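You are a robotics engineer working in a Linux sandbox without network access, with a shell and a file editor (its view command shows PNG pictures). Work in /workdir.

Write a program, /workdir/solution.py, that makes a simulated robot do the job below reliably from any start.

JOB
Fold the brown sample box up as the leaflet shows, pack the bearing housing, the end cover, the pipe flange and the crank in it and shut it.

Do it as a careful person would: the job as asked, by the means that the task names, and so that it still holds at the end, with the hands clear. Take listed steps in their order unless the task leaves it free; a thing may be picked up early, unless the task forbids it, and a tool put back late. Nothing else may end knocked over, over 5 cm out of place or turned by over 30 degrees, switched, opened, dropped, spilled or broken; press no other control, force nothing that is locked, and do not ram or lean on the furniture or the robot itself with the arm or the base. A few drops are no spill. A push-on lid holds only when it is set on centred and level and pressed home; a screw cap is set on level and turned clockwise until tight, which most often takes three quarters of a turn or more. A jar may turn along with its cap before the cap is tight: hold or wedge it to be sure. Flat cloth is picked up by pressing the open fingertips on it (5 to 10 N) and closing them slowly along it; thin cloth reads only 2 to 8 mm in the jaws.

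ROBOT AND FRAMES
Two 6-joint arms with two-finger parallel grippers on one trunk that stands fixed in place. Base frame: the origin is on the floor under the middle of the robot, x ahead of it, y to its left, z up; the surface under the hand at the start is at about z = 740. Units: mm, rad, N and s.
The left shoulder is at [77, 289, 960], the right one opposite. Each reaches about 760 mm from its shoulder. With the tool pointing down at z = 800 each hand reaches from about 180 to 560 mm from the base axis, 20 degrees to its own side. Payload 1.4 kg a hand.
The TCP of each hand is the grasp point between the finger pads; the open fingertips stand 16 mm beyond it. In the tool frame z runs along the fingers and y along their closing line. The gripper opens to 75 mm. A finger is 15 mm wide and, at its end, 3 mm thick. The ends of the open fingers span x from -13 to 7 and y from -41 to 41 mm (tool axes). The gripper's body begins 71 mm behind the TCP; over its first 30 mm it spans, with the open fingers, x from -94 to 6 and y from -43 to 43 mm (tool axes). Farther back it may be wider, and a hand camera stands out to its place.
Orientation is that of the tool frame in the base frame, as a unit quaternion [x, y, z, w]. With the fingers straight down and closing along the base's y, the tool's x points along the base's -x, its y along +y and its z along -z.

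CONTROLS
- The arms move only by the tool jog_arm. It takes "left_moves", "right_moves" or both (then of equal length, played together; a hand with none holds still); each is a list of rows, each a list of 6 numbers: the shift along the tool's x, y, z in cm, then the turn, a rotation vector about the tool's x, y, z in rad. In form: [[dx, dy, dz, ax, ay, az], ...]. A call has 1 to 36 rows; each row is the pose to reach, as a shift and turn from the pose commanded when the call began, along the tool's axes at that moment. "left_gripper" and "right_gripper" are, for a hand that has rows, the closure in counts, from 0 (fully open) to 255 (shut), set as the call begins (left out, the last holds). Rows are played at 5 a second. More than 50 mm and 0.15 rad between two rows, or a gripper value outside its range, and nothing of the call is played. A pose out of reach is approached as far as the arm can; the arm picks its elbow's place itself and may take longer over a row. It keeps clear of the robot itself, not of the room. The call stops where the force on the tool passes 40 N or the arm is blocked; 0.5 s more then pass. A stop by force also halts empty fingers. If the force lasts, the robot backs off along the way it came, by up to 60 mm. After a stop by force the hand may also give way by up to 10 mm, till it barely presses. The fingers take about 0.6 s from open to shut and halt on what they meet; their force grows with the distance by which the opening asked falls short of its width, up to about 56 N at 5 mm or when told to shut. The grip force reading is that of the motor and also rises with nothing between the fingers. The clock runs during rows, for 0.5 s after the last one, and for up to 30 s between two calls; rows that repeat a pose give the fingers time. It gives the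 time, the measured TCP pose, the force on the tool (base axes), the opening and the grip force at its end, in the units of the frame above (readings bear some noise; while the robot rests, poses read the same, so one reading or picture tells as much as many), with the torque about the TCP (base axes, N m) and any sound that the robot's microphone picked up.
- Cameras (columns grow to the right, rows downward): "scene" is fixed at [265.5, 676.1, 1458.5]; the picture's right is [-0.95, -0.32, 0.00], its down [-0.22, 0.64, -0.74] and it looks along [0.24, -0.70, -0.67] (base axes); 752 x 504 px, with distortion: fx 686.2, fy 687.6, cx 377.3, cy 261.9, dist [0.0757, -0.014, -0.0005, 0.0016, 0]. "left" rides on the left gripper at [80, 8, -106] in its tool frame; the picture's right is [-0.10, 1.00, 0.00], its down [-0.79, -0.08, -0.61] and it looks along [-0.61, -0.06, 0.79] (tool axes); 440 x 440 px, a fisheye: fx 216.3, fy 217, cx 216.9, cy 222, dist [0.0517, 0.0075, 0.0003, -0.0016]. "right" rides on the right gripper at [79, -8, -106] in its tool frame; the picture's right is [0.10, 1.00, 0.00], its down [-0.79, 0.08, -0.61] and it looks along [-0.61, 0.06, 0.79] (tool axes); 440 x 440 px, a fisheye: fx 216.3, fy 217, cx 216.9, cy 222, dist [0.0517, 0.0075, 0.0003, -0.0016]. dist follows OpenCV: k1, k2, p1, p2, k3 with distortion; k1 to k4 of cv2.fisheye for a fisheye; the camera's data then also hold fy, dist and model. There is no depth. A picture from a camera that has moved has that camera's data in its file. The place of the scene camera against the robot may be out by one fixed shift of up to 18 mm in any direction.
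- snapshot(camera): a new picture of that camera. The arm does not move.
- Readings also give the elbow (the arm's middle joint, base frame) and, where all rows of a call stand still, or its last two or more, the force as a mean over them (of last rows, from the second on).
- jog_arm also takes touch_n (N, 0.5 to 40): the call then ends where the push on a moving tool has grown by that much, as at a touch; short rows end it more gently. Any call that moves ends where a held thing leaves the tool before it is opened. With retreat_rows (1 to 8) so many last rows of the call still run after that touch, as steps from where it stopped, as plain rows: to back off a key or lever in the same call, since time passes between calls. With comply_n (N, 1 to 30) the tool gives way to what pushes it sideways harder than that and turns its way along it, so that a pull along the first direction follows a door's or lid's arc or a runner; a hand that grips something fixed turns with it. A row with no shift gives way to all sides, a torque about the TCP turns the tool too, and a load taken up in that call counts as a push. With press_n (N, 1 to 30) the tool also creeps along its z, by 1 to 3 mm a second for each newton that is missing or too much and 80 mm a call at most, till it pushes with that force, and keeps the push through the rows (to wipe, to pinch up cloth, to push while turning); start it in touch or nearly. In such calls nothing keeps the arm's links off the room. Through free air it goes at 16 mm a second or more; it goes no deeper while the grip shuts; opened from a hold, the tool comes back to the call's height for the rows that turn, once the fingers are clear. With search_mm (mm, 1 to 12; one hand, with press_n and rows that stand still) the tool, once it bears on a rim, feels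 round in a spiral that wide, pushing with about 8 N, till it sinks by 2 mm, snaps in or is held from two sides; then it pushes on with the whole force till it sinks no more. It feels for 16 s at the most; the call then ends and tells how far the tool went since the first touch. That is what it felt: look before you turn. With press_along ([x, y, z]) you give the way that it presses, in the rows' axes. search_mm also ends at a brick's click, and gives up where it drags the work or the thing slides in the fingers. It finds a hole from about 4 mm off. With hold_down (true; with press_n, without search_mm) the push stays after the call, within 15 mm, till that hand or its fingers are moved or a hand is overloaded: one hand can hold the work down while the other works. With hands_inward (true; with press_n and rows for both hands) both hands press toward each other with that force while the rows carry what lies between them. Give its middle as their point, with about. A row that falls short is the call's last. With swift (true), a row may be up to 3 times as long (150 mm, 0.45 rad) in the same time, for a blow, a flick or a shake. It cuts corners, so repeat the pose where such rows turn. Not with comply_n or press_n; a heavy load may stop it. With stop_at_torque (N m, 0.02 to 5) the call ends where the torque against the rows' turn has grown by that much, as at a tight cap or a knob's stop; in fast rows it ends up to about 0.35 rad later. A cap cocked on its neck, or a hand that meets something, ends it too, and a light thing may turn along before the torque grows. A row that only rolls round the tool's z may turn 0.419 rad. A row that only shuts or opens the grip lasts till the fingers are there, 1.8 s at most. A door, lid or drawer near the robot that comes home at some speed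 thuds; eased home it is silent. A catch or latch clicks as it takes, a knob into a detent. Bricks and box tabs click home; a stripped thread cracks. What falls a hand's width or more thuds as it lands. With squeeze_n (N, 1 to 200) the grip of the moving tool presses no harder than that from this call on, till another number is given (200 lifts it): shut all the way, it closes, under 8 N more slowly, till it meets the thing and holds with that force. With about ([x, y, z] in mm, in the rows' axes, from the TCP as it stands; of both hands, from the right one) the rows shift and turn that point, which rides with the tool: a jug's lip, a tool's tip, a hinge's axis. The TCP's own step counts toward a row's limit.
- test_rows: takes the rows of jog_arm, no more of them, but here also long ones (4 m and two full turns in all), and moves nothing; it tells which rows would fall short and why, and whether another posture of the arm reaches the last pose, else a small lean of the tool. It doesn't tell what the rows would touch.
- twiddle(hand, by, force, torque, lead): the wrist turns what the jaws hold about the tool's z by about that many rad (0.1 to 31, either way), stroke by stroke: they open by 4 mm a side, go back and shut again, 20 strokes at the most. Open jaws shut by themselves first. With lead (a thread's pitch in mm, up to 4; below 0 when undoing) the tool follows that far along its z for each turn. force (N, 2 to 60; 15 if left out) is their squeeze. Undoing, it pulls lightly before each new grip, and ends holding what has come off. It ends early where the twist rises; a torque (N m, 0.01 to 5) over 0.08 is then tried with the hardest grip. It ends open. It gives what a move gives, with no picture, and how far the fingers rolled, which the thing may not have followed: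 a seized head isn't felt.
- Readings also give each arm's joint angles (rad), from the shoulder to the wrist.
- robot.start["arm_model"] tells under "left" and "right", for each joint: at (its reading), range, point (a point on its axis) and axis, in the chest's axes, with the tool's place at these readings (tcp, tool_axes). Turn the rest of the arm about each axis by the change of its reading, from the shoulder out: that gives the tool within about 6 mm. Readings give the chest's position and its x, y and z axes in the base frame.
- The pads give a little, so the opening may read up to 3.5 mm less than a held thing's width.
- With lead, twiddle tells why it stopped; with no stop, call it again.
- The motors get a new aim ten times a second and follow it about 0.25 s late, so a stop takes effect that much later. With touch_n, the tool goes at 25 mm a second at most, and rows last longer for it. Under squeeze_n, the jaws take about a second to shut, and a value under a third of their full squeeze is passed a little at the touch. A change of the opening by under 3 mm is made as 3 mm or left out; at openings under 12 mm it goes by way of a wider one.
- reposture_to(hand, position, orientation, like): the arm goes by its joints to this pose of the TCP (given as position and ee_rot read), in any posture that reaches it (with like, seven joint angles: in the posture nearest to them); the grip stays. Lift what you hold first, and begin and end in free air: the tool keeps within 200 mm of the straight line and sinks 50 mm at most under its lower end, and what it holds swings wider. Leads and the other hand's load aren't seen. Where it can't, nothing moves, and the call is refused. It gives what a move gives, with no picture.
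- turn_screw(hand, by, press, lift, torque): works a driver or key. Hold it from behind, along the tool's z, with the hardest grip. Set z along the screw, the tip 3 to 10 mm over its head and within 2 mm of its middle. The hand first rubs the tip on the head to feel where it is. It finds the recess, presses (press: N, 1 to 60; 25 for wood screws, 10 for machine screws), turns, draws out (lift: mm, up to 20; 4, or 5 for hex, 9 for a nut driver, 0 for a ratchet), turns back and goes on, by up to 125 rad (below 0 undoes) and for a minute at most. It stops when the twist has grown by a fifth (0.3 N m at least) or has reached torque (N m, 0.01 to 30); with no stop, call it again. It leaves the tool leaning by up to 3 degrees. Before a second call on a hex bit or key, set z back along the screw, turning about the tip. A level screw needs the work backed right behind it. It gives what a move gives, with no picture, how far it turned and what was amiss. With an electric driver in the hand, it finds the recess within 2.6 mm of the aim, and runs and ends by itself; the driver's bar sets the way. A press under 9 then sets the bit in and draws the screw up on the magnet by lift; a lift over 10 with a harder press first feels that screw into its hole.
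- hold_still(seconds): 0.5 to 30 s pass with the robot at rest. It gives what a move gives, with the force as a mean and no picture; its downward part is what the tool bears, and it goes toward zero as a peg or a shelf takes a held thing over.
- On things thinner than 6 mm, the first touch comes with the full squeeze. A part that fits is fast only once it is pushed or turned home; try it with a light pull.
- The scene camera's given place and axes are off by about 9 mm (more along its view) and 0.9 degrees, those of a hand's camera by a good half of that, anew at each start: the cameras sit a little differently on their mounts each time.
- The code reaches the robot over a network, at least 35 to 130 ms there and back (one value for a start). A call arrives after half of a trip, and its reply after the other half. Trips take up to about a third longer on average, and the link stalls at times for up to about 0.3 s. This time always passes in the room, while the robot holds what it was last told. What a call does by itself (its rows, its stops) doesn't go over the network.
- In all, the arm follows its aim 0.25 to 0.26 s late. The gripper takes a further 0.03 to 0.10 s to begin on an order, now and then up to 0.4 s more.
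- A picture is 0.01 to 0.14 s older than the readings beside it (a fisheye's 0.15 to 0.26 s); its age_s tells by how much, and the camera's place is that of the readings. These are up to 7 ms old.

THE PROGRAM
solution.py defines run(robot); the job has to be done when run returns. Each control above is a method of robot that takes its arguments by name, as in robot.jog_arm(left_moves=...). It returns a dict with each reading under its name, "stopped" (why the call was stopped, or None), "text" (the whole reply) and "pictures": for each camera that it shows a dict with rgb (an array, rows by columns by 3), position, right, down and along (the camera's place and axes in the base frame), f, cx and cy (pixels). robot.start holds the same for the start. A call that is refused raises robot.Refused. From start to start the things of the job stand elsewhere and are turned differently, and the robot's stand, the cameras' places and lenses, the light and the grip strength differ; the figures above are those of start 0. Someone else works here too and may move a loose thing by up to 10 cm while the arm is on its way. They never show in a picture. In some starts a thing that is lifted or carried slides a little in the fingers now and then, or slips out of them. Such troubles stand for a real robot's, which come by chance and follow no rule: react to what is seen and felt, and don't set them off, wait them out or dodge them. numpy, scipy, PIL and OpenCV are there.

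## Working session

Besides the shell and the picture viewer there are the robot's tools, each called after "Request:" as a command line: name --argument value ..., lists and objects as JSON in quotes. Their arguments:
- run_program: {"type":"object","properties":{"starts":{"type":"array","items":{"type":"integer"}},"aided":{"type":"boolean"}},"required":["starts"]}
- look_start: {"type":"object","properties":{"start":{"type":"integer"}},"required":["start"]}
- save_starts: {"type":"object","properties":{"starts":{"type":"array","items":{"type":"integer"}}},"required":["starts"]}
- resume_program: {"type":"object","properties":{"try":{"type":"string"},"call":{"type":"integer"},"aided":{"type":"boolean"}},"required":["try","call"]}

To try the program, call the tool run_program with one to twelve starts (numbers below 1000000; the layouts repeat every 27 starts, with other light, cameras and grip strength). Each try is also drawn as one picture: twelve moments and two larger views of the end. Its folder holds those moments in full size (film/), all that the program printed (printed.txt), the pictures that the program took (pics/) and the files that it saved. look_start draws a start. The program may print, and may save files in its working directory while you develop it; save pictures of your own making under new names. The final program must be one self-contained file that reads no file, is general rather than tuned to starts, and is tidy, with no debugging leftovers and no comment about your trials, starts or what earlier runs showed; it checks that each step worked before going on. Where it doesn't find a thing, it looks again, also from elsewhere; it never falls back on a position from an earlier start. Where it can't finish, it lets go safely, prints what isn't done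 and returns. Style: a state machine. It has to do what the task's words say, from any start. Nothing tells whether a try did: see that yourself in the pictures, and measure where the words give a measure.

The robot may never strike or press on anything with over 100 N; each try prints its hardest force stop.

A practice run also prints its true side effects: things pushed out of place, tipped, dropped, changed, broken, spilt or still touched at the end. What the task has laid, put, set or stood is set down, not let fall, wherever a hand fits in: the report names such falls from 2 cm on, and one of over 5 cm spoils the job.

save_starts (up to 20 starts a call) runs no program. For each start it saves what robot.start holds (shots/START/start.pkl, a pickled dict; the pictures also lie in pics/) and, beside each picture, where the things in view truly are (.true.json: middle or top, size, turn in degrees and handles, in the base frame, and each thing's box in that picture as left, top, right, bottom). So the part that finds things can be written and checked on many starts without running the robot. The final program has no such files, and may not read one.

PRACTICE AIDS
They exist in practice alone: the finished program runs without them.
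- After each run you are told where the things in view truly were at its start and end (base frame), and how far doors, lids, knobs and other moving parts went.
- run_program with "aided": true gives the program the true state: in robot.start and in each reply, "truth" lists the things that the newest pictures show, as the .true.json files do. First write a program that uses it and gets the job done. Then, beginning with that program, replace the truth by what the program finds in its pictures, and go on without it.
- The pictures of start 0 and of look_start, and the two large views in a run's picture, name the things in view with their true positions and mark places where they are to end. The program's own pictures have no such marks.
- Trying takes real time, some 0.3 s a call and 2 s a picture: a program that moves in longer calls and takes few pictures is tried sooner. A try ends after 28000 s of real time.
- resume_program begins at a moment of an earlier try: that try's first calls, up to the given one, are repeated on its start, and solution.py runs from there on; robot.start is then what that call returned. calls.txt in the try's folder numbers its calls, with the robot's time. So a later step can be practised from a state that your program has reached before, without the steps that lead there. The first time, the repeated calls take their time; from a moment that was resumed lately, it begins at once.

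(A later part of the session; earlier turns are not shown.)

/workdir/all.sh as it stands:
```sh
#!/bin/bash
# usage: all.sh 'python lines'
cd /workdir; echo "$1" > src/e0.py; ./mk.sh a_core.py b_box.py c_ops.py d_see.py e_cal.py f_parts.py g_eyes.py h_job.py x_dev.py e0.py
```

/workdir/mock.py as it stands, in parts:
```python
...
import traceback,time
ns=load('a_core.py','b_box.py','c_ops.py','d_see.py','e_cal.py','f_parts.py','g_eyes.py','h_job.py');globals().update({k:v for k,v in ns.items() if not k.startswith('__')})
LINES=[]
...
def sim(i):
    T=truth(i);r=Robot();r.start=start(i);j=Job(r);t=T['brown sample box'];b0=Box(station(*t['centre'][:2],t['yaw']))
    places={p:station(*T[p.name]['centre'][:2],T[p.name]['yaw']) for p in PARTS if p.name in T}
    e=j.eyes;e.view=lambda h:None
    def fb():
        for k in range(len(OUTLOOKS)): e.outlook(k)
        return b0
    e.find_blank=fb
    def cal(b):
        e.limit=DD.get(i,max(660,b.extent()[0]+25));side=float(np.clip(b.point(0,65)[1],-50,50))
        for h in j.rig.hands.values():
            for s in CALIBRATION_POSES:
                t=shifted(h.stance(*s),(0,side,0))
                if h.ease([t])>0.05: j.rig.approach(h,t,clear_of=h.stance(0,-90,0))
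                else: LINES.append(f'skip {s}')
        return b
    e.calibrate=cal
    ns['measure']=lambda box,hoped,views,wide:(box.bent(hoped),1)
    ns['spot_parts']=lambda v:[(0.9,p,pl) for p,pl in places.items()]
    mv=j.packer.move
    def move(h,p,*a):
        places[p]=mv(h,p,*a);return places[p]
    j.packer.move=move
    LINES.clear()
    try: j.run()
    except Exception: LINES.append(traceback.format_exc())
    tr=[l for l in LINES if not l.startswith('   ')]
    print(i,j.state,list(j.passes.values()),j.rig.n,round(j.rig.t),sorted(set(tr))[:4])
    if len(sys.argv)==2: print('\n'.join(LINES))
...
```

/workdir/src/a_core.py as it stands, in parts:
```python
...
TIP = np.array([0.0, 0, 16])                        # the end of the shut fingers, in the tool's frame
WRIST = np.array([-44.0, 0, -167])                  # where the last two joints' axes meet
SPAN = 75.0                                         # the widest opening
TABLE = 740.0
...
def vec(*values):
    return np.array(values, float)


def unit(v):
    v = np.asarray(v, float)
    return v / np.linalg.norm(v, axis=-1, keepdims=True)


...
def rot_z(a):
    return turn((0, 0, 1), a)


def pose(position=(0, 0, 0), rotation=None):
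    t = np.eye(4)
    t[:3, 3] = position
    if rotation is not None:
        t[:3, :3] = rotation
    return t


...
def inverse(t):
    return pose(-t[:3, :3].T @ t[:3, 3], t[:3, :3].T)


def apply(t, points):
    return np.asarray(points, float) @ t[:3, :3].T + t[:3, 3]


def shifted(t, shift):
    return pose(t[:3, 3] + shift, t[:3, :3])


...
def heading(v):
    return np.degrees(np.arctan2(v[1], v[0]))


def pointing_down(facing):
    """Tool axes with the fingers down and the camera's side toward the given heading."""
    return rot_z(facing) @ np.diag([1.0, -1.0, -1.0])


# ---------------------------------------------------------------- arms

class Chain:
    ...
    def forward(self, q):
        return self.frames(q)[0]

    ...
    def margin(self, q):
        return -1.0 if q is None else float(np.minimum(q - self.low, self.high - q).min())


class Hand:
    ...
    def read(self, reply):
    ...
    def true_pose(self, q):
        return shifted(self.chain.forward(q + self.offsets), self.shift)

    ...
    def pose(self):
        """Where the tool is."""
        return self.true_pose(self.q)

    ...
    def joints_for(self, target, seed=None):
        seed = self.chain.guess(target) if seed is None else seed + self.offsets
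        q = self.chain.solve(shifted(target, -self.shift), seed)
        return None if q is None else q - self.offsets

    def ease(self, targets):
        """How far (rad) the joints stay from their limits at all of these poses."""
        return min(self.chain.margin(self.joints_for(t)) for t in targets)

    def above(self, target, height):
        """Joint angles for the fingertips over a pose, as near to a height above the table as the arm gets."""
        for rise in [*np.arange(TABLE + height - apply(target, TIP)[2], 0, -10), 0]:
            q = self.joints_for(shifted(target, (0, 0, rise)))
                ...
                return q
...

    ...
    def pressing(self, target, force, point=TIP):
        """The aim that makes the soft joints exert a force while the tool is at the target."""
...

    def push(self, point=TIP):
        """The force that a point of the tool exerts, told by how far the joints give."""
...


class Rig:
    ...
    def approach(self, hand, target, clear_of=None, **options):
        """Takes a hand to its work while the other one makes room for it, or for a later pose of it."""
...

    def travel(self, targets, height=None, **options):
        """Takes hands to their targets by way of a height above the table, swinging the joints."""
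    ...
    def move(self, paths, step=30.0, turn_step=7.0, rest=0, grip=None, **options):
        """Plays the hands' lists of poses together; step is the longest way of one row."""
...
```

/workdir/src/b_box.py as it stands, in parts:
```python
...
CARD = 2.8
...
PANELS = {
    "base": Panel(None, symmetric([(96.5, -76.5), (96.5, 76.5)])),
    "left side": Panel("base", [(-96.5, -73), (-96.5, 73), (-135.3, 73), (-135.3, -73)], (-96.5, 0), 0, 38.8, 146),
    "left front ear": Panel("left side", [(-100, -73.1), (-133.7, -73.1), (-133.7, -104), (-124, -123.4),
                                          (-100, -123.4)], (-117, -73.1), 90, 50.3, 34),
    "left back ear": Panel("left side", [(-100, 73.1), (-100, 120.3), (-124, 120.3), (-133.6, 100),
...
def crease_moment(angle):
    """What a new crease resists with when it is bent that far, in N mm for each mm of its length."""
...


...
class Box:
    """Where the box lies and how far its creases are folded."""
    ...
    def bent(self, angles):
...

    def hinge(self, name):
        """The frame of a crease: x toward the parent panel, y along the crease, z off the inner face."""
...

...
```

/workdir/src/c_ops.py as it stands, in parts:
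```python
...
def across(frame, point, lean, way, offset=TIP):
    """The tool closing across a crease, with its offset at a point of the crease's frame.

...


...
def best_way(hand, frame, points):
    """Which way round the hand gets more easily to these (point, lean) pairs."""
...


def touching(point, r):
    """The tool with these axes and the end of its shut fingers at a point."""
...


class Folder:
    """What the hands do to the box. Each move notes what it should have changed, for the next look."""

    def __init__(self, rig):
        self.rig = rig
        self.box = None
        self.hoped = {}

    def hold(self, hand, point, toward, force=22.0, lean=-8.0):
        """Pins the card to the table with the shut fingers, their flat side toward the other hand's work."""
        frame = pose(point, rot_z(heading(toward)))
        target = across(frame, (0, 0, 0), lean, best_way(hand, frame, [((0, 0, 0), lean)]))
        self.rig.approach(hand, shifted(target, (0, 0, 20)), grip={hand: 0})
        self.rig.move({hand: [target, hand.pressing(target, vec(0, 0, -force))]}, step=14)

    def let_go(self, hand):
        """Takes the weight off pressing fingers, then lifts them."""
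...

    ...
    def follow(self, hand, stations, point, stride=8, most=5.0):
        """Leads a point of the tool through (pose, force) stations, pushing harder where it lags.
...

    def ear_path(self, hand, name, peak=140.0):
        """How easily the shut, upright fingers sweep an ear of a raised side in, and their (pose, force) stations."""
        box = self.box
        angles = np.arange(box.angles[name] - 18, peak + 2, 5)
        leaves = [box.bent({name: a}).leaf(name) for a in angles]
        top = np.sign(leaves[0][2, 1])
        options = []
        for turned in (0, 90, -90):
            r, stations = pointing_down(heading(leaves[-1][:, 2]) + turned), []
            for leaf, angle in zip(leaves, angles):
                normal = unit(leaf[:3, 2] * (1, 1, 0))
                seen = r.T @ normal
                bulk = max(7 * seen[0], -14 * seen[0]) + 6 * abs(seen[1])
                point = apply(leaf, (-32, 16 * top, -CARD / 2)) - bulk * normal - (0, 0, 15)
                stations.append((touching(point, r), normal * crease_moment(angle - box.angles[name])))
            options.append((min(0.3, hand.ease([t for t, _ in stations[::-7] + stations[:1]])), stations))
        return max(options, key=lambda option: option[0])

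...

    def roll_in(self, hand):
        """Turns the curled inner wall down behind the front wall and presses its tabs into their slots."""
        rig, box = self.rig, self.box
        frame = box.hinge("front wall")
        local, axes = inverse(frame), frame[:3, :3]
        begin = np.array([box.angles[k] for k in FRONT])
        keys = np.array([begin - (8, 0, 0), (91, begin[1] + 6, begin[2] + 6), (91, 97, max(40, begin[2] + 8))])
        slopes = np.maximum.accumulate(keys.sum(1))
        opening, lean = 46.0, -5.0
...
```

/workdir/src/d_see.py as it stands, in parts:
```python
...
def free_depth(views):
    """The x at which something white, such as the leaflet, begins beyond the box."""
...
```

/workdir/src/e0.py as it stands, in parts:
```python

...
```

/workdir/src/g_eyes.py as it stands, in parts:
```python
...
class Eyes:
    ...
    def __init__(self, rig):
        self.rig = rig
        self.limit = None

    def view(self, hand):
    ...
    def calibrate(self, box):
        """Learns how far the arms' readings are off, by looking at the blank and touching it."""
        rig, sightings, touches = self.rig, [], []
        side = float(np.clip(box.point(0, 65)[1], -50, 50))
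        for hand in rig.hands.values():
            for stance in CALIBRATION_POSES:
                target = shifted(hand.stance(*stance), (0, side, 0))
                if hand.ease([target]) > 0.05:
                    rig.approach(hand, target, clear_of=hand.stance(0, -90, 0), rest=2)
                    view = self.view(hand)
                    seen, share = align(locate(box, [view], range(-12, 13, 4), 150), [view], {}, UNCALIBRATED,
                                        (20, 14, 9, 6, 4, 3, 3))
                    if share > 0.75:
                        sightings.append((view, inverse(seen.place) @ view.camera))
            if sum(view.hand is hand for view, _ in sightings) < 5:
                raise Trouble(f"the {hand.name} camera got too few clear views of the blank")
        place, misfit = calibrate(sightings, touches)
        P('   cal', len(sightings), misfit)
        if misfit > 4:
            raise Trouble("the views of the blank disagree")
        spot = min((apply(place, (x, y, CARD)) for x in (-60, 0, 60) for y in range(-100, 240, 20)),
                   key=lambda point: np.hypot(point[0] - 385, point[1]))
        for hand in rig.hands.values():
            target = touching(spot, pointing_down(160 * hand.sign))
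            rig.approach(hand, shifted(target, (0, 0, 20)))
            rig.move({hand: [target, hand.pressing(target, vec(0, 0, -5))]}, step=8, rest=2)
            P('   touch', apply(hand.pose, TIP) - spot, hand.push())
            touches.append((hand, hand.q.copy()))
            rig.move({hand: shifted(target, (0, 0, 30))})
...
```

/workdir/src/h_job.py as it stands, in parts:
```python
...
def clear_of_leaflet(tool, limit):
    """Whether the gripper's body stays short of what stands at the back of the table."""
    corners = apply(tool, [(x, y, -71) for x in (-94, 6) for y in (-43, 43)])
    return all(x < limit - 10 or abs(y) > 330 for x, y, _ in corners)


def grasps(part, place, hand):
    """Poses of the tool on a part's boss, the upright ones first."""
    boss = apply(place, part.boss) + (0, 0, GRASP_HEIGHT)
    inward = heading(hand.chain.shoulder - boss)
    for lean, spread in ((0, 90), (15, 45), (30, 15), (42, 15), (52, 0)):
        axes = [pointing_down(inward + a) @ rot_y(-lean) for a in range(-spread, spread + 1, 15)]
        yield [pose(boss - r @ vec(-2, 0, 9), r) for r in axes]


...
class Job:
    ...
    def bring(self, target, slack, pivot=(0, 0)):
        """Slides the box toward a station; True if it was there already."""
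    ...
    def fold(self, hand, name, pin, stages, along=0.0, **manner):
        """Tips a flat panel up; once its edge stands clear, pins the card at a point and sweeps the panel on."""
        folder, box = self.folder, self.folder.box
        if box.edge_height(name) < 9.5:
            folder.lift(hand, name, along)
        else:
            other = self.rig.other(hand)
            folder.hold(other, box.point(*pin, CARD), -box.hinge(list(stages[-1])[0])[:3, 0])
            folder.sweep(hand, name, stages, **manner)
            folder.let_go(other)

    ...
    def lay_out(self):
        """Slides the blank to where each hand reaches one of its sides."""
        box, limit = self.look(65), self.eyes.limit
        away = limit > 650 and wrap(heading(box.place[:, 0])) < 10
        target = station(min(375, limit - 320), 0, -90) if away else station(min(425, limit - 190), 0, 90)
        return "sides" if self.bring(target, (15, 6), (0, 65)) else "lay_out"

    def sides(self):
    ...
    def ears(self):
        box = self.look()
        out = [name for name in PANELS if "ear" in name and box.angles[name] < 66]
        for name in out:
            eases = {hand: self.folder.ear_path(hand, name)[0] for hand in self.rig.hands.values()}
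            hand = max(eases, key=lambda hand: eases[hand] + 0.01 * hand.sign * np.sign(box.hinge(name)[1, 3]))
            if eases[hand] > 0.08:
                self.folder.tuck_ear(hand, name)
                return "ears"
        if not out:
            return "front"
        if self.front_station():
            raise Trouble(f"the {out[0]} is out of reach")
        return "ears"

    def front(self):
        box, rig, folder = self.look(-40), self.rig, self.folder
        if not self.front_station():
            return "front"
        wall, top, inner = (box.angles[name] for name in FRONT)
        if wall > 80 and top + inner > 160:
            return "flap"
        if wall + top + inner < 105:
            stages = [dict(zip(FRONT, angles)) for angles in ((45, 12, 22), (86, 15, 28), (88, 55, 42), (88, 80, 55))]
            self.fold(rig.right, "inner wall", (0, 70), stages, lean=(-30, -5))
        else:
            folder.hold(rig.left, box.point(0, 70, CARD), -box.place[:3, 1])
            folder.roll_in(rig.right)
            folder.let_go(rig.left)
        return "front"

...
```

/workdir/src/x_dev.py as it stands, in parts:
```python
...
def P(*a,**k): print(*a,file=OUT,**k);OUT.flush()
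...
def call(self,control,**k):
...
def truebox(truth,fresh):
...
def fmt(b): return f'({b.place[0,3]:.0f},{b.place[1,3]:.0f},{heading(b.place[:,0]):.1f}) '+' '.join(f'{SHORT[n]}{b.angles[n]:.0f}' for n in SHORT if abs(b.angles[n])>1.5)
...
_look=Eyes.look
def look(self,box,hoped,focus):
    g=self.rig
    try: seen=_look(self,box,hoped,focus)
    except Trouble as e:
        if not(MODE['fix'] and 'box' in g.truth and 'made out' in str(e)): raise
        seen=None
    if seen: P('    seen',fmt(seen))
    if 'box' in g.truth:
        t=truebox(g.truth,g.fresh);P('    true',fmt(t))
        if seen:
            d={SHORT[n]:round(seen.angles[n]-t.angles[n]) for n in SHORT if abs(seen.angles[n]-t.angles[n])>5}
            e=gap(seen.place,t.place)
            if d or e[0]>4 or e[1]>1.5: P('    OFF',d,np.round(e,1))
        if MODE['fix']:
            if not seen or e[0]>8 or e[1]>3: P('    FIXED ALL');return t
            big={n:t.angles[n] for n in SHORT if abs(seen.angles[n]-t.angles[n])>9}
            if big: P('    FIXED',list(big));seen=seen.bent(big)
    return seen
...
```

```bash
cd /workdir && python3 - <<'EOF'
import re
def sub(f,a,b,n=1):
    s=open('src/'+f).read();assert s.count(a)>=1,(f,a);open('src/'+f,'w').write(s.replace(a,b,n))
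sub('a_core.py','''SPAN = 75.0 ''','''BODY = np.array([(x, y, -86.0) for x in (-94, 6) for y in (-43, 43)])    # the corners of the gripper's body
CAMERA = np.array([80.0, 0, -106])
TRUNK_X, TRUNK_Z = 184.0, 915.0                     # the hands keep beyond or above the beam that the arms stand on
SPAN = 75.0 ''')
sub('a_core.py','''        """How far (rad) the joints stay from their limits at all of these poses."""
        return min(self.chain.margin(self.joints_for(t)) for t in targets)
''','''        """How far (rad) the joints stay from their limits at all of these poses; less if the trunk is close."""
        least = np.inf
        for target in targets:
            q = self.joints_for(target)
            if q is None:
                return -1.0
            x, _, z = apply(self.chain.forward(q), [*BODY, CAMERA]).T
            room = np.maximum(x - TRUNK_X + (0, 0, 0, 0, 15), z - TRUNK_Z - (15, 15, 15, 15, 0)).min()
            least = min(least, self.chain.margin(q), room / 50)
        return least
''')
sub('a_core.py','''# ---------------------------------------------------------------- arms
''','''def clearance(a, b):
    """The room between the bodies of two grippers, seen from above."""
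    first, second = apply(a, BODY)[:, :2], apply(b, BODY)[:, :2]
    axes = unit([t[:2, i] * sign for t in (a, b) for i in (0, 1) for sign in (1, -1)]).T
    return ((first @ axes).min(axis=0) - (second @ axes).max(axis=0)).max()


# ---------------------------------------------------------------- arms
''')
sub('h_job.py','''    corners = apply(tool, [(x, y, -71) for x in (-94, 6) for y in (-43, 43)])
    return all(x < limit - 10 or abs(y) > 330 for x, y, _ in corners)''','''    return all(x < limit - 10 or abs(y) > 330 for x, y, _ in apply(tool, BODY))''')
sub('h_job.py','''for lean, spread in ((0, 90), (15, 45), (30, 15), (42, 15), (52, 0)):''','''for lean, spread in ((0, 90), (15, 45), (-15, 60), (30, 15), (-28, 45), (42, 15), (52, 0)):''')
sub('c_ops.py','''    def hold(self, hand, point, toward, force=22.0, lean=-8.0):
        """Pins the card to the table with the shut fingers, their flat side toward the other hand's work."""
        frame = pose(point, rot_z(heading(toward)))
        target = across(frame, (0, 0, 0), lean, best_way(hand, frame, [((0, 0, 0), lean)]))
        self.rig''','''    def hold(self, hand, target, force=22.0):
        """Pins the card to the table with the shut fingers."""
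        self.rig''')
sub('c_ops.py','''class Folder:''','''def pinning(hand, point, toward, lean=-8.0):
    """The shut fingers on a point, their flat side toward the other hand's work and leaning away from it."""
    frame = pose(point, rot_z(heading(toward)))
    return across(frame, (0, 0, 0), lean, best_way(hand, frame, [((0, 0, 0), lean)]))


class Folder:''')
s=open('src/c_ops.py').read()
a=s.index('    def ear_path(');b=s.index('    def roll_in(')
s=s[:a]+'''    def ear_paths(self, name, peak=140.0):
        """Ways for the shut, upright fingers to sweep an ear of a raised side in, each as (pose, force) stations."""
        box = self.box
        angles = np.arange(box.angles[name] - 18, peak + 2, 5)
        leaves = [box.bent({name: a}).leaf(name) for a in angles]
        top = np.sign(leaves[0][2, 1])
        for turned in (0, 90, -90, 180):
            r, stations = pointing_down(heading(leaves[-1][:, 2]) + turned), []
            for leaf, angle in zip(leaves, angles):
                normal = unit(leaf[:3, 2] * (1, 1, 0))
                seen = r.T @ normal
                bulk = max(7 * seen[0], -14 * seen[0]) + 6 * abs(seen[1])
                point = apply(leaf, (-32, 16 * top, -CARD / 2)) - bulk * normal - (0, 0, 15)
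                stations.append((touching(point, r), normal * crease_moment(angle - box.angles[name])))
            yield stations

    def plan_ear(self, name):
        """The hand that tucks an ear in, its stations and where the other hand holds the box; None if out of reach."""
        box, options = self.box, []
        far = -np.sign(PANELS[name].hinge[0, 3])
        for hand, stations in itertools.product(self.rig.hands.values(), self.ear_paths(name)):
            other, path = self.rig.other(hand), [t for t, _ in stations[::-7] + stations[:1]]
            ease = hand.ease(path)
            for x, y in ((70, 0), (70, 50), (70, -50), (0, 70), (40, 135), (0, 135)) if ease > 0.08 else ():
                point = box.point(far * x, y, CARD)
                pin = pinning(other, point, path[0][:3, 3] - point)
                room = min(min(clearance(pin, t) - 22, hand.sign * (t[1, 3] - point[1]) - 60) for t in path)
                least = min(ease, other.ease([pin]), 0.08 + room / 150)
                options.append((min(least, 0.3) + room / 5000, hand, stations, pin))
        best = max(options, key=lambda option: option[0], default=(0,))
        return best[1:] if best[0] > 0.08 else None

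    def tuck_ear(self, name, hand, stations, pin):
        rig, other = self.rig, self.rig.other(hand)
        self.hoped = {name: 84}
        self.hold(other, pin)
        rig.travel({hand: shifted(stations[0][0], (0, 0, 35))}, grip={hand: 0}, height=70)
        rig.move({hand: stations[0][0]}, step=12)
        done = self.follow(hand, stations, TIP, stride=10, most=3)
        rig.call("hold_still", seconds=4)
        back = [t for t, _ in stations[max(done - 15, 0):done + 1:3]][::-1]
        rig.move({hand: back + [shifted(back[-1], (0, 0, 35))]}, step=15)
        self.let_go(other)

'''+s[b:]
open('src/c_ops.py','w').write(s)
sub('h_job.py','''folder.hold(other, box.point(*pin, CARD), -box.hinge(list(stages[-1])[0])[:3, 0])''','''folder.hold(other, pinning(other, box.point(*pin, CARD), -box.hinge(list(stages[-1])[0])[:3, 0]))''')
sub('h_job.py','''folder.hold(rig.left, box.point(0, 70, CARD), -box.place[:3, 1])''','''folder.hold(rig.left, pinning(rig.left, box.point(0, 70, CARD), -box.place[:3, 1]))''')
sub('h_job.py','''            eases = {hand: self.folder.ear_path(hand, name)[0] for hand in self.rig.hands.values()}
            hand = max(eases, key=lambda hand: eases[hand] + 0.01 * hand.sign * np.sign(box.hinge(name)[1, 3]))
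            if eases[hand] > 0.08:
                self.folder.tuck_ear(hand, name)
''','''            plan = self.folder.plan_ear(name)
            if plan:
                self.folder.tuck_ear(name, *plan)
''')
# touches after the blank is laid out
s=open('src/g_eyes.py').read()
a=s.index('        spot = min((apply(place');b=s.index('    def look(')
s=s[:a]+'''        self.sightings, self.limit = sightings, free_depth([view for view, _ in sightings])
        return Box(place)

    def feel(self, box):
        """Learns how far down the fingertips are, by touching the blank with them."""
        rig, touches = self.rig, []
        for hand in rig.hands.values():
            spot = min((box.point(x, y, CARD) for x in (-70, 70) for y in range(-60, 240, 20)),
                       key=lambda point: np.hypot(point[0] - 385, point[1] - 80 * hand.sign))
            target = touching(spot, pointing_down(160 * hand.sign))
            rig.approach(hand, shifted(target, (0, 0, 20)))
            rig.move({hand: [target, hand.pressing(target, vec(0, 0, -7))]}, step=8, rest=2)
            P('   touch', apply(hand.pose, TIP) - spot, hand.push())
            touches.append((hand, hand.q.copy()))
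            rig.move({hand: shifted(target, (0, 0, 30))})
        calibrate(self.sightings, touches)
        P('   after', [apply(h.true_pose(q), TIP) for h, q in touches])

'''+s[b:]
s=s.replace("rig, sightings, touches = self.rig, [], []","rig, sightings = self.rig, []").replace("place, misfit = calibrate(sightings, touches)","place, misfit = calibrate(sightings, [])").replace("by looking at the blank and touching it.","by looking at the blank from many poses.").replace("        self.limit = None\n","        self.sightings, self.limit = [], None\n")
open('src/g_eyes.py','w').write(s)
sub('h_job.py','''        return "sides" if self.bring(target, (15, 6), (0, 65)) else "lay_out"
''','''        if not self.bring(target, (15, 6), (0, 65)):
            return "lay_out"
        self.eyes.feel(box)
        self.seen = False
        return "sides"
''')
sub('x_dev.py','''        t=truebox(g.truth,g.fresh);P('    true',fmt(t))
''','''        t=truebox(g.truth,g.fresh);j=G['job']
        if seen and not any(v>5 for v in t.angles.values()): j.gauge=seen.place@inverse(t.place)
        t.place=getattr(j,'gauge',np.eye(4))@t.place;P('    true',fmt(t))
''')
sub('x_dev.py','e[0]>8 or e[1]>3','e[0]>12 or e[1]>4')
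s=open('mock.py').read()
s=s.replace("e.calibrate=cal","e.calibrate=cal;ns['calibrate']=lambda *a:None");open('mock.py','w').write(s)
EOF
cat > mockall.sh <<'EOF'
cd /workdir; (python3 mock.py 0 1 2 3 4 5 6 7 8 9 10 11 12 13 > v/m1.txt 2>&1 & python3 mock.py 14 15 16 17 18 19 20 21 22 23 24 25 26 > v/m2.txt 2>&1; wait); cat v/m1.txt v/m2.txt | cut -c1-260
EOF
chmod +x mockall.sh; time ./mockall.sh
```

```text
0 None [1, 5, 3, 5, 5, 5, 3, 7, 2, 6, 3] 379 715 []
1 None [1, 3, 4, 5, 5, 6, 3, 7, 2, 6, 3] 371 711 []
2 None [1, 4, 2, 5, 5, 5, 3, 7, 2, 6, 3] 367 690 []
3 None [1, 5, 2, 5, 5, 5, 3, 7, 2, 6, 3] 376 704 []
4 None [1, 5, 3, 5, 5, 5, 3, 7, 2, 6, 3] 379 718 []
5 None [1, 3, 2, 5, 5, 5, 3, 7, 2, 6, 3] 358 672 []
6 None [1, 4, 2, 5, 6, 5, 3, 7, 2, 6, 3] 374 728 []
7 None [1, 5, 2, 5, 5, 5, 3, 7, 2, 6, 3] 376 707 []
8 None [1, 4, 2, 5, 5, 5, 3, 7, 2, 6, 3] 367 687 []
9 None [1, 4, 3, 5, 6, 5, 3, 7, 2, 6, 3] 377 739 []
10 None [1, 5, 2, 5, 5, 5, 3, 7, 2, 6, 3] 376 709 []
11 None [1, 5, 2, 5, 6, 5, 3, 7, 2, 6, 3] 384 749 []
12 None [1, 4, 2, 5, 6, 5, 3, 7, 2, 6, 3] 375 735 []
13 None [1, 5, 2, 5, 6, 5, 3, 7, 2, 6, 3] 383 744 []
14 None [1, 4, 2, 5, 5, 5, 3, 7, 2, 6, 3] 367 694 []
15 None [1, 5, 2, 5, 6, 5, 3, 7, 2, 6, 3] 383 753 []
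16 None [1, 4, 2, 5, 5, 5, 3, 7, 2, 6, 3] 367 695 []
17 None [1, 4, 2, 5, 6, 5, 3, 7, 2, 6, 3] 374 725 []
18 None [1, 5, 2, 5, 5, 5, 3, 7, 2, 6, 3] 376 709 []
19 None [1, 5, 2, 5, 6, 5, 3, 7, 2, 6, 3] 383 744 []
20 None [1, 4, 2, 5, 5, 5, 3, 7, 2, 6, 3] 367 689 []
21 None [1, 4, 2, 5, 6, 5, 3, 7, 2, 6, 3] 375 725 []
22 None [1, 4, 2, 5, 5, 5, 3, 7, 2, 6, 3] 367 693 []
23 None [1, 5, 2, 5, 5, 5, 3, 7, 2, 6, 3] 376 704 []
24 None [1, 5, 2, 5, 5, 5, 3, 7, 2, 6, 3] 376 705 []
25 None [1, 4, 2, 5, 5, 5, 3, 7, 2, 6, 3] 367 696 []
26 None [1, 4, 2, 5, 5, 5, 3, 7, 2, 6, 3] 367 695 []
real	2m35.618s
user	4m51.008s
sys	0m0.212s
```

```bash
cd /workdir && ./all.sh ""
```

```text
(no output)
```

Request:
run_program --starts '[3,11,0,10]' --aided true

```text
start 3: the program ran to its end; ended at 961 s after 503 calls; force stops 0; side effects: none; picture: runs/057_start3/film.png
truly, at the start (base frame, mm): brown sample box middle [411.0, -25.0, 741.0], turned -83.0 degrees; bearing housing middle [277.0, 190.0, 751.0], turned -87.0 degrees; brown sample box inside top [413.0, -25.0, 743.0], turned -83.0 degrees; end cover middle [433.0, 278.0, 751.0], turned 3.0 degrees; pipe flange middle [459.0, -294.0, 752.0], turned -11.0 degrees; crank middle [296.0, -242.0, 751.0], turned 163.0 degrees; brown sample box right front ear middle [330.0, -153.0, 741.0], turned to 0.0 degrees (shut 90.0, open 0.0); brown sample box wall top middle [293.0, -40.0, 741.0], turned to 0.0 degrees (shut 90.0, open 0.0); brown sample box inner wall middle [271.0, -43.0, 741.0], turned to 0.0 degrees (shut 90.0, open 0.0); brown sample box front wall middle [316.0, -38.0, 741.0], turned to -0.0 degrees (shut 90.0, open 0.0); brown sample box right side middle [426.0, -140.0, 741.0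], turned to 0.0 degrees (shut 90.0, open 0.0); brown sample box left front ear middle [299.0, 77.0, 741.0], turned to 0.0 degrees (shut 90.0, open 0.0); brown sample box left side middle [396.0, 90.0, 741.0], turned to 0.0 degrees (shut 90.0, open 0.0); brown sample box right back ear middle [521.0, -127.0, 741.0], turned to 0.0 degrees (shut 90.0, open 0.0); brown sample box back wall middle [507.0, -12.0, 741.0], turned to -0.0 degrees (shut 90.0, open 0.0); brown sample box left back ear middle [491.0, 102.0, 741.0], turned to 0.0 degrees (shut 90.0, open 0.0)
truly, at the end (base frame, mm): brown sample box middle [389.0, -24.0, 742.0], turned -85.0 degrees; bearing housing middle [391.0, 381.0, 751.0], turned -13.0 degrees; brown sample box inside top [390.0, -24.0, 743.0], turned -85.0 degrees; end cover middle [486.0, 380.0, 751.0], turned -42.0 degrees; pipe flange middle [480.0, -394.0, 752.0], turned 93.0 degrees; crank middle [381.0, -395.0, 751.0], turned -137.0 degrees; brown sample box right front ear middle [308.0, -147.0, 759.0], turned to -43.0 degrees (shut 90.0, open 0.0); brown sample box right side middle [397.0, -123.0, 761.0], turned to 82.6 degrees (shut 90.0, open 0.0); brown sample box left side middle [381.0, 71.0, 761.0], turned to 94.3 degrees (shut 90.0, open 0.0); brown sample box left front ear middle [285.0, 56.0, 760.0], turned to 14.3 degrees (shut 90.0, open 0.0); brown sample box left back ear middle [468.0, 93.0, 762.0], turned to -43.2 degrees (shut 90.0, open 0.0); brown sample box right back ear middle [488.0, -130.0, 759.0], turned to -42.9 degrees (shut 90.0, open 0.0); brown sample box wall top middle [270.0, -34.0, 742.0], turned to 1.4 degrees (shut 90.0, open 0.0); brown sample box front wall middle [293.0, -32.0, 742.0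], turned to -0.0 degrees (shut 90.0, open 0.0); brown sample box inner wall middle [248.0, -36.0, 742.0], turned to 0.6 degrees (shut 90.0, open 0.0); brown sample box left lid wing middle [569.0, 98.0, 742.0], turned to 0.0 degrees (shut 90.0, open 0.0)
truly, parts that move: brown sample box right front ear turns from 90 (shut) to 0 (open) degrees: 0 at the start, -78.9 to 0 on the way, -43 at the end; brown sample box wall top turns from 90 (shut) to 0 (open) degrees: 0 at the start, 0 to 4 on the way, 1.4 at the end; brown sample box inner wall turns from 90 (shut) to 0 (open) degrees: 0 at the start, 0 to 0.6 on the way, 0.6 at the end; brown sample box front wall turns from 90 (shut) to 0 (open) degrees: -0 at the start, -5.7 to 0.3 on the way, -0 at the end; brown sample box right side turns from 90 (shut) to 0 (open) degrees: 0 at the start, 0 to 160.8 on the way, 82.6 at the end; brown sample box left front ear turns from 90 (shut) to 0 (open) degrees: 0 at the start, -78.9 to 47.8 on the way, 14.3 at the end; brown sample box left side turns from 90 (shut) to 0 (open) degrees: 0 at the start, 0 to 160.7 on the way, 94.3 at the end; brown sample box right back ear turns from 90 (shut) to 0 (open) degrees: 0 at the start, -78.9 to 0.3 on the way, -42.9 at the end
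Not done: tucking the ears in, rolling the front wall in, creasing the flap, creasing the wings, raising the back wall, packing the parts, shutting the lid

start 11: the program ran to its end; ended at 1040 s after 529 calls; force stops 0; side effects: none; picture: runs/057_start11/film.png
truly, at the start (base frame, mm): brown sample box middle [524.0, -36.0, 741.0], turned 128.0 degrees; bearing housing middle [364.0, 204.0, 751.0], turned -173.0 degrees; brown sample box inside top [523.0, -37.0, 743.0], turned 128.0 degrees; end cover middle [513.0, 250.0, 751.0], turned 153.0 degrees; pipe flange middle [360.0, -320.0, 752.0], turned 70.0 degrees; crank middle [618.0, -213.0, 751.0], turned 160.0 degrees; brown sample box right lid wing middle [309.0, -71.0, 741.0], turned to 0.0 degrees (shut 90.0, open 0.0); brown sample box lid middle [378.0, -153.0, 741.0], turned to 0.0 degrees (shut 90.0, open 0.0); brown sample box lid flap middle [310.0, -207.0, 741.0], turned to 0.0 degrees (shut 90.0, open 0.0); brown sample box right back ear middle [378.0, -5.0, 741.0], turned to 0.0 degrees (shut 90.0, open 0.0); brown sample box back wall middle [449.0, -96.0, 741.0], turned to -0.0 degrees (shut 90.0, open 0.0); brown sample box right side middle [452.0, 55.0, 741.0], turned to 0.0 degrees (shut 90.0, open 0.0); brown sample box left lid wing middle [442.0, -238.0, 741.0], turned to 0.0 degrees (shut 90.0, open 0.0); brown sample box left back ear middle [522.0, -186.0, 741.0], turned to 0.0 degrees (shut 90.0, open 0.0); brown sample box right front ear middle [529.0, 115.0, 741.0], turned to 0.0 degrees (shut 90.0, open 0.0); brown sample box left side middle [597.0, -127.0, 741.0], turned to 0.0 degrees (shut 90.0, open 0.0)
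truly, at the end (base frame, mm): brown sample box middle [517.0, 9.0, 742.0], turned 141.0 degrees; bearing housing middle [381.0, 389.0, 751.0], turned -98.0 degrees; brown sample box inside top [516.0, 8.0, 743.0], turned 141.0 degrees; end cover middle [478.0, 390.0, 751.0], turned -133.0 degrees; pipe flange middle [385.0, -389.0, 752.0], turned 175.0 degrees; crank middle [474.0, -389.0, 751.0], turned -177.0 degrees; brown sample box lid flap middle [347.0, -205.0, 742.0], turned to 0.0 degrees (shut 90.0, open 0.0); brown sample box lid middle [401.0, -137.0, 741.0], turned to 0.1 degrees (shut 90.0, open 0.0); brown sample box left lid wing middle [482.0, -206.0, 742.0], turned to 0.4 degrees (shut 90.0, open 0.0); brown sample box right lid wing middle [316.0, -73.0, 742.0], turned to 0.2 degrees (shut 90.0, open 0.0); brown sample box right front ear middle [505.0, 143.0, 761.0], turned to 4.8 degrees (shut 90.0, open 0.0); brown sample box right side middle [443.0, 68.0, 761.0], turned to 94.3 degrees (shut 90.0, open 0.0); brown sample box back wall middle [457.0, -66.0, 742.0], turned to -0.1 degrees (shut 90.0, open 0.0); brown sample box right back ear middle [376.0, 8.0, 762.0], turned to -42.6 degrees (shut 90.0, open 0.0); brown sample box left back ear middle [528.0, -97.0, 760.0], turned to 81.5 degrees (shut 90.0, open 0.0); brown sample box front wall middle [578.0, 84.0, 742.0], turned to -0.0 degrees (shut 90.0, open 0.0)
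truly, parts that move: brown sample box right lid wing turns from 90 (shut) to 0 (open) degrees: 0 at the start, 0 to 0.2 on the way, 0.2 at the end; brown sample box lid turns from 90 (shut) to 0 (open) degrees: 0 at the start, -0.6 to 1 on the way, 0.1 at the end; brown sample box lid flap turns from 90 (shut) to 0 (open) degrees: 0 at the start, 0 to 0 on the way, 0 at the end; brown sample box right back ear turns from 90 (shut) to 0 (open) degrees: 0 at the start, -78.3 to 0.3 on the way, -42.6 at the end; brown sample box back wall turns from 90 (shut) to 0 (open) degrees: -0 at the start, -1.3 to 3.4 on the way, -0.1 at the end; brown sample box right side turns from 90 (shut) to 0 (open) degrees: 0 at the start, 0 to 160.5 on the way, 94.3 at the end; brown sample box left lid wing turns from 90 (shut) to 0 (open) degrees: 0 at the start, 0 to 0.4 on the way, 0.4 at the end; brown sample box left back ear turns from 90 (shut) to 0 (open) degrees: 0 at the start, -77.9 to 141.4 on the way, 81.5 at the end
Not done: tucking the ears in, rolling the front wall in, creasing the flap, creasing the wings, raising the back wall, packing the parts, shutting the lid

start 0: the program ran to its end; ended at 319 s after 159 calls; force stops 0; side effects: none; picture: runs/057_start0/film.png
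truly, at the start (base frame, mm): brown sample box middle [490.0, -25.0, 741.0], turned -12.0 degrees; bearing housing middle [252.0, 84.0, 751.0], turned -4.0 degrees; brown sample box inside top [491.0, -23.0, 743.0], turned -12.0 degrees; end cover middle [369.0, 235.0, 751.0], turned -147.0 degrees; pipe flange middle [335.0, -271.0, 752.0], turned 144.0 degrees; crank middle [207.0, -166.0, 751.0], turned 96.0 degrees; brown sample box left back ear middle [396.0, 92.0, 741.0], turned to 0.0 degrees (shut 90.0, open 0.0); brown sample box left front ear middle [357.0, -97.0, 741.0], turned to 0.0 degrees (shut 90.0, open 0.0); brown sample box left side middle [377.0, -2.0, 741.0], turned to 0.0 degrees (shut 90.0, open 0.0); brown sample box left lid wing middle [424.0, 182.0, 741.0], turned to 0.0 degrees (shut 90.0, open 0.0); brown sample box inner wall middle [462.0, -164.0, 741.0], turned to 0.0 degrees (shut 90.0, open 0.0); brown sample box wall top middle [466.0, -142.0, 741.0], turned to 0.0 degrees (shut 90.0, open 0.0); brown sample box front wall middle [471.0, -119.0, 741.0], turned to -0.0 degrees (shut 90.0, open 0.0); brown sample box back wall middle [510.0, 69.0, 741.0], turned to -0.0 degrees (shut 90.0, open 0.0); brown sample box lid middle [528.0, 158.0, 741.0], turned to 0.0 degrees (shut 90.0, open 0.0); brown sample box right front ear middle [584.0, -144.0, 741.0], turned to 0.0 degrees (shut 90.0, open 0.0)
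truly, at the end (base frame, mm): brown sample box middle [373.0, 3.0, 741.0], turned -84.0 degrees; bearing housing middle [378.0, 387.0, 751.0], turned -68.0 degrees; brown sample box inside top [374.0, 3.0, 743.0], turned -84.0 degrees; end cover middle [477.0, 388.0, 751.0], turned -88.0 degrees; pipe flange middle [374.0, -386.0, 752.0], turned -142.0 degrees; crank middle [472.0, -387.0, 751.0], turned 141.0 degrees; brown sample box right front ear middle [289.0, -123.0, 742.0], turned to 0.0 degrees (shut 90.0, open 0.0); brown sample box left side middle [360.0, 118.0, 742.0], turned to 0.2 degrees (shut 90.0, open 0.0); brown sample box left front ear middle [263.0, 107.0, 742.0], turned to 0.0 degrees (shut 90.0, open 0.0); brown sample box right side middle [385.0, -113.0, 742.0], turned to 0.2 degrees (shut 90.0, open 0.0); brown sample box left back ear middle [455.0, 128.0, 742.0], turned to 0.2 degrees (shut 90.0, open 0.0); brown sample box right back ear middle [480.0, -102.0, 742.0], turned to 0.3 degrees (shut 90.0, open 0.0); brown sample box wall top middle [254.0, -11.0, 742.0], turned to 0.3 degrees (shut 90.0, open 0.0); brown sample box front wall middle [277.0, -8.0, 742.0], turned to 0.1 degrees (shut 90.0, open 0.0); brown sample box inner wall middle [232.0, -13.0, 742.0], turned to 0.1 degrees (shut 90.0, open 0.0); brown sample box left lid wing middle [549.0, 130.0, 742.0], turned to 0.0 degrees (shut 90.0, open 0.0)
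truly, parts that move: brown sample box left back ear turns from 90 (shut) to 0 (open) degrees: 0 at the start, 0 to 0.2 on the way, 0.2 at the end; brown sample box left front ear turns from 90 (shut) to 0 (open) degrees: 0 at the start, 0 to 0 on the way, 0 at the end; brown sample box left side turns from 90 (shut) to 0 (open) degrees: 0 at the start, 0 to 0.2 on the way, 0.2 at the end; brown sample box left lid wing turns from 90 (shut) to 0 (open) degrees: 0 at the start, 0 to 0.1 on the way, 0 at the end; brown sample box inner wall turns from 90 (shut) to 0 (open) degrees: 0 at the start, 0 to 0.1 on the way, 0.1 at the end; brown sample box wall top turns from 90 (shut) to 0 (open) degrees: 0 at the start, -0.1 to 0.3 on the way, 0.3 at the end; brown sample box front wall turns from 90 (shut) to 0 (open) degrees: -0 at the start, -0 to 0.2 on the way, 0.1 at the end; brown sample box back wall turns from 90 (shut) to 0 (open) degrees: -0 at the start, -0 to -0 on the way, 0 at the end
clear: the bearing housing isn't in the fingers
clear: the bearing housing isn't in the fingers
Not done: laying the blank out, raising the sides, tucking the ears in, rolling the front wall in, creasing the flap, creasing the wings, raising the back wall, packing the parts, shutting the lid

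start 10: the program ran to its end; ended at 924 s after 508 calls; force stops 0; side effects: none; picture: runs/057_start10/film.png
truly, at the start (base frame, mm): brown sample box middle [296.0, 13.0, 741.0], turned -103.0 degrees; bearing housing middle [321.0, 202.0, 751.0], turned 97.0 degrees; brown sample box inside top [297.0, 12.0, 743.0], turned -103.0 degrees; end cover middle [512.0, 142.0, 751.0], turned -148.0 degrees; pipe flange middle [265.0, -215.0, 752.0], turned 106.0 degrees; crank middle [358.0, -235.0, 751.0], turned -43.0 degrees; brown sample box left side middle [321.0, 126.0, 741.0], turned to 0.0 degrees (shut 90.0, open 0.0); brown sample box right back ear middle [363.0, -121.0, 741.0], turned to 0.0 degrees (shut 90.0, open 0.0); brown sample box left front ear middle [226.0, 147.0, 741.0], turned to 0.0 degrees (shut 90.0, open 0.0); brown sample box left back ear middle [414.0, 105.0, 741.0], turned to 0.0 degrees (shut 90.0, open 0.0); brown sample box right lid wing middle [457.0, -133.0, 741.0], turned to 0.0 degrees (shut 90.0, open 0.0); brown sample box right side middle [270.0, -101.0, 741.0], turned to 0.0 degrees (shut 90.0, open 0.0); brown sample box front wall middle [202.0, 34.0, 741.0], turned to -0.0 degrees (shut 90.0, open 0.0); brown sample box back wall middle [389.0, -8.0, 741.0], turned to -0.0 degrees (shut 90.0, open 0.0); brown sample box wall top middle [179.0, 39.0, 741.0], turned to -0.0 degrees (shut 90.0, open 0.0); brown sample box inner wall middle [157.0, 44.0, 741.0], turned to -0.0 degrees (shut 90.0, open 0.0)
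truly, at the end (base frame, mm): brown sample box middle [377.0, -18.0, 742.0], turned -99.0 degrees; bearing housing middle [406.0, 382.0, 751.0], turned 172.0 degrees; brown sample box inside top [379.0, -18.0, 743.0], turned -99.0 degrees; end cover middle [501.0, 383.0, 751.0], turned -87.0 degrees; pipe flange middle [500.0, -389.0, 752.0], turned -179.0 degrees; crank middle [400.0, -390.0, 751.0], turned 1.0 degrees; brown sample box right side middle [363.0, -116.0, 761.0], turned to 82.1 degrees (shut 90.0, open 0.0); brown sample box right front ear middle [270.0, -118.0, 759.0], turned to -40.3 degrees (shut 90.0, open 0.0); brown sample box right back ear middle [450.0, -144.0, 759.0], turned to -40.5 degrees (shut 90.0, open 0.0); brown sample box left front ear middle [296.0, 82.0, 760.0], turned to 21.7 degrees (shut 90.0, open 0.0); brown sample box left side middle [392.0, 76.0, 761.0], turned to 93.3 degrees (shut 90.0, open 0.0); brown sample box left back ear middle [483.0, 77.0, 762.0], turned to -39.9 degrees (shut 90.0, open 0.0); brown sample box right lid wing middle [549.0, -152.0, 742.0], turned to 0.2 degrees (shut 90.0, open 0.0); brown sample box front wall middle [282.0, -4.0, 742.0], turned to -0.0 degrees (shut 90.0, open 0.0); brown sample box wall top middle [260.0, 0.0, 742.0], turned to 0.6 degrees (shut 90.0, open 0.0); brown sample box inner wall middle [237.0, 3.0, 742.0], turned to -0.0 degrees (shut 90.0, open 0.0)
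truly, parts that move: brown sample box left side turns from 90 (shut) to 0 (open) degrees: 0 at the start, 0 to 159.7 on the way, 93.3 at the end; brown sample box right back ear turns from 90 (shut) to 0 (open) degrees: 0 at the start, -76.5 to 0.2 on the way, -40.5 at the end; brown sample box left front ear turns from 90 (shut) to 0 (open) degrees: 0 at the start, -75.6 to 54 on the way, 21.7 at the end; brown sample box left back ear turns from 90 (shut) to 0 (open) degrees: 0 at the start, -75.5 to 0.3 on the way, -39.9 at the end; brown sample box right lid wing turns from 90 (shut) to 0 (open) degrees: 0 at the start, 0 to 0.3 on the way, 0.2 at the end; brown sample box right side turns from 90 (shut) to 0 (open) degrees: 0 at the start, 0 to 160 on the way, 82.1 at the end; brown sample box front wall turns from 90 (shut) to 0 (open) degrees: -0 at the start, -0.8 to 0.3 on the way, -0 at the end; brown sample box back wall turns from 90 (shut) to 0 (open) degrees: -0 at the start, -0 to 0.4 on the way, 0.2 at the end
Not done: tucking the ears in, rolling the front wall in, creasing the flap, creasing the wings, raising the back wall, packing the parts, shutting the lid
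```

```bash
cd /workdir; cat > d.sh <<'EOF'
#!/bin/bash
# d.sh run_start from-pattern nlines
f=$(ls -d /workdir/runs/$1*|head -1)/dbg.txt
grep -v "measure wide=False" $f | sed -n "/$2/,\$p" | head -${3:-60} | cut -c1-${4:-150}
EOF
chmod +x d.sh; ./d.sh 057_start3 "ears #1" 30; ./d.sh 057_start11 "ears #1" 42; ./d.sh 057_start0 "clear #1" 70; grep -h -A1 -B1 "after" runs/057*/dbg.txt
```

```text
178 t=311 ears #1
   > tuck_ear left front ear left
      193 l follow 24/40 extra 3.0 [-83.9 -90.5  27.6] F [ 3.3  5.3 -3.6] w 0.0
196 t=350 ears #2
    seen (381,-3,-85.9) LS87 RS82 LF15 RF-44 LB-43 RB-43
    true (382,-5,-86.0) LS94 RS82 LF14 RF-44 LB-44 RB-44
    OFF {'LS': -7} [1.7 0.2]
   > tuck_ear left front ear left
      211 l follow 10/29 extra 3.0 [-83.6 -95.9  25.7] F [ 4.7  4.8 -4.1] w 0.0
214 t=387 ears #3
    seen (381,-5,-86.1) LS91 RS82 LF15 RF-44 LB-43 RB-43
    true (382,-5,-85.9) LS94 RS82 LF14 RF-43 LB-44 RB-44
   > tuck_ear left front ear left
      229 l follow 9/29 extra 3.0 [-82.6 -97.7  24.6] F [ 5.   4.4 -4.6] w 0.0
232 t=423 ears #4
    seen (383,-5,-85.9) LS93 RS82 LF14 RF-44 LB-43 RB-43
    true (383,-6,-85.9) LS94 RS82 LF14 RF-43 LB-44 RB-44
   > tuck_ear left front ear left
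      247 l follow 9/29 extra 3.0 [-81.6 -98.3  24.2] F [ 5.6  4.5 -5.6] w 0.0
250 t=459 ears #5
    seen (384,-6,-85.9) LS95 RS82 LF13 RF-44 LB-43 RB-43
    true (383,-7,-85.9) LS94 RS82 LF14 RF-43 LB-44 RB-44
   > tuck_ear left front ear left
      265 l follow 9/29 extra 3.0 [-82.2 -98.4  23.5] F [ 5.9  4.5 -6.4] w 0.0
268 t=495 ears #6
    seen (383,-7,-85.7) LS94 RS82 LF13 RF-44 LB-43 RB-43
    true (384,-8,-85.6) LS94 RS82 LF14 RF-43 LB-44 RB-43
   > tuck_ear left front ear left
      283 l follow 9/29 extra 3.0 [-81.1 -99.   24.4] F [ 5.6  4.6 -6.1] w 0.0
286 t=532 ears #7
225 t=421 ears #1
   > tuck_ear left back ear right
      240 r follow 27/40 extra 3.0 [-91.9  78.8  27.5] F [ 2.4 -5.4 -3.3] w 0.0
243 t=462 ears #2
    seen (438,-7,99.7) LS90 RS83 LF-42 RF-42 LB20 RB-43
    true (438,-7,99.3) LS94 RS82 LF-42 RF-43 LB19 RB-43
   > tuck_ear left back ear right
      258 r follow 12/28 extra 3.0 [-78.2  90.4  24.7] F [ 3.5 -5.8 -3. ] w 0.0
261 t=498 ears #3
    seen (442,-6,100.4) LS92 RS83 LF-41 RF-42 LB19 RB-42
    true (440,-6,100.1) LS94 RS82 LF-42 RF-43 LB20 RB-43
   > tuck_ear left back ear right
      276 r follow 11/28 extra 3.0 [-78.1  90.5  24. ] F [ 3.9 -5.3 -3.1] w 0.0
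279 t=533 ears #4
    seen (442,-3,101.6) LS92 RS84 LF-41 RF-42 LB19 RB-43
    true (443,-4,101.3) LS94 RS82 LF-42 RF-43 LB20 RB-43
   > tuck_ear left back ear right
      294 r follow 11/28 extra 3.0 [-77.9  90.6  24.1] F [ 3.9 -5.9 -3. ] w 0.0
297 t=570 ears #5
    seen (445,-3,102.9) LS92 RS83 LF-41 RF-42 LB19 RB-43
    true (446,-4,102.6) LS94 RS82 LF-42 RF-43 LB20 RB-43
   > tuck_ear left back ear right
      312 r follow 12/28 extra 3.0 [-76.2  91.2  25.6] F [ 3.9 -5.6 -3.5] w 0.0
315 t=606 ears #6
    seen (447,-2,103.5) LS93 RS83 LF-41 RF-42 LB19 RB-43
    true (447,-3,103.3) LS94 RS82 LF-42 RF-43 LB20 RB-43
   > tuck_ear left back ear right
      330 r follow 12/28 extra 3.0 [-76.9  89.8  24.7] F [ 3.9 -5.4 -3.2] w 0.0
333 t=642 ears #7
    seen (450,-1,104.7) LS92 RS84 LF-41 RF-42 LB21 RB-43
    true (450,-2,104.3) LS94 RS82 LF-42 RF-43 LB22 RB-43
   > tuck_ear left back ear right
      348 r follow 10/27 extra 3.0 [-77.5  93.2  24.5] F [ 4.1 -5.5 -2.8] w 0.0
351 t=678 ears #8
    seen (451,-1,105.4) LS93 RS84 LF-41 RF-42 LB21 RB-43
    true (452,-1,104.9) LS94 RS82 LF-42 RF-43 LB22 RB-43
   > tuck_ear left back ear right
      366 r follow 11/27 extra 3.0 [-77.9  90.6  24.8] F [ 3.8 -5.7 -3.3] w 0.0
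369 t=714 ears #9
    seen (455,-1,106.7) LS93 RS83 LF-41 RF-42 LB21 RB-43
    true (455,-1,106.4) LS94 RS82 LF-42 RF-42 LB22 RB-43
   > tuck_ear left back ear right
41 t=66 clear #1
    part bearing housing far [260.  83.] close (array([256.8,  80.5]), 15) true ([252.0, 84.0, 751.0], -4.0)
   grasp bearing housing 46.8
  TROUBLE clear the bearing housing isn't in the fingers
53 t=85 clear #2
    part bearing housing far [255.8  80.5] close (array([256.8,  79. ]), 15) true ([252.0, 83.0, 751.0], -9.0)
   grasp bearing housing 46.8
  TROUBLE clear the bearing housing isn't in the fingers
65 t=104 clear #3
    part bearing housing far [258.8  81.5] close (array([256.8,  78. ]), 15) true ([252.0, 83.0, 751.0], -9.0)
   grasp bearing housing 30.9
78 t=131 clear #4
    part end cover far [374.8 233.8] close (array([376. , 234.8]), 30) true ([369.0, 235.0, 751.0], -147.0)
   grasp end cover 32.1
88 t=150 clear #5
    part pipe flange far [ 340.8 -274.5] close (array([ 340.5, -275.5]), 150) true ([335.0, -271.0, 752.0], 144.0)
   grasp pipe flange 24.9
98 t=169 clear #6
    part crank far [ 213.2 -168.8] close (array([ 213.2, -168.8]), 90) true ([207.0, -166.0, 751.0], 96.0)
   grasp crank 24.6
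108 t=188 clear #7
108 t=188 lay_out #1
    seen (497,-29,-11.7) 
    true (497,-29,-11.7) 
   drag 7 [array([460. ,  12.1]), array([ 518.2, -147.6])]
113 t=203 lay_out #2
    seen (433,-19,-27.2) 
    true (433,-19,-27.2) 
   drag 9 [array([399.4,  51.7]), array([ 457.6, -108. ])]
118 t=217 lay_out #3
    seen (417,-12,-38.4) 
    true (417,-12,-38.4) 
   drag 11 [array([399.9,  83.7]), array([458.1, -76.1])]
123 t=229 lay_out #4
    measure wide=True share 0.97 1.3s
    seen (412,-16,-49.2) 
    true (412,-16,-49.2) 
   drag 13 [array([398.6,  76.8]), array([456.7, -83. ])]
128 t=242 lay_out #5
    measure wide=True share 0.97 1.7s
    seen (404,-15,-59.2) 
    true (404,-15,-59.2) 
   drag 13 [array([366.5,  59.9]), array([424.6, -99.8])]
133 t=257 lay_out #6
    seen (393,-1,-69.4) 
    true (393,-1,-69.4) 
   drag 13 [array([354.7,  75. ]), array([412.8, -84.8])]
138 t=268 lay_out #7
    seen (386,4,-76.0) 
    true (386,4,-76.0) 
   drag 13 [array([405.2,  93.4]), array([405.2, -76.6])]
143 t=280 lay_out #8
    seen (381,-1,-81.0) 
    true (381,-1,-81.0) 
   drag 13 [array([371.4,  82.1]), array([371.4, -87.9])]
148 t=293 lay_out #9
    seen (381,-1,-82.2) 
    true (381,-1,-82.2) 
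   drag 13 [array([371.5,  82.3]), array([371.5, -87.7])]
153 t=304 lay_out #10
    seen (379,-0,-83.2) 
    true (379,-0,-83.2) 
   drag 13 [array([369.2,  83.5]), array([369.2, -86.5])]
END lay_out [1, 7, 11, 0, 0, 0, 0, 0, 0, 0, 0] calls 159 clock 319.1 real 354
   touch [ 1.2  0.  -0.3] [-0.1 -0.  -6.9]
   after [array([385.6,  67.7, 742.1]), array([377.9, -72.1, 742.3])]
103 t=183 sides #1
--
   touch [3.6 1.1 2.6] [-0.   0.2 -8.4]
   after [array([382.1,  64.3, 742.4]), array([379.1, -75.8, 742.8])]
120 t=235 sides #1
--
   touch [ 0.5  0.8 -1.3] [-0.1 -0.1 -6.4]
   after [array([395.6,  68.2, 741.9]), array([387.1, -73.3, 742.2])]
98 t=173 sides #1
```

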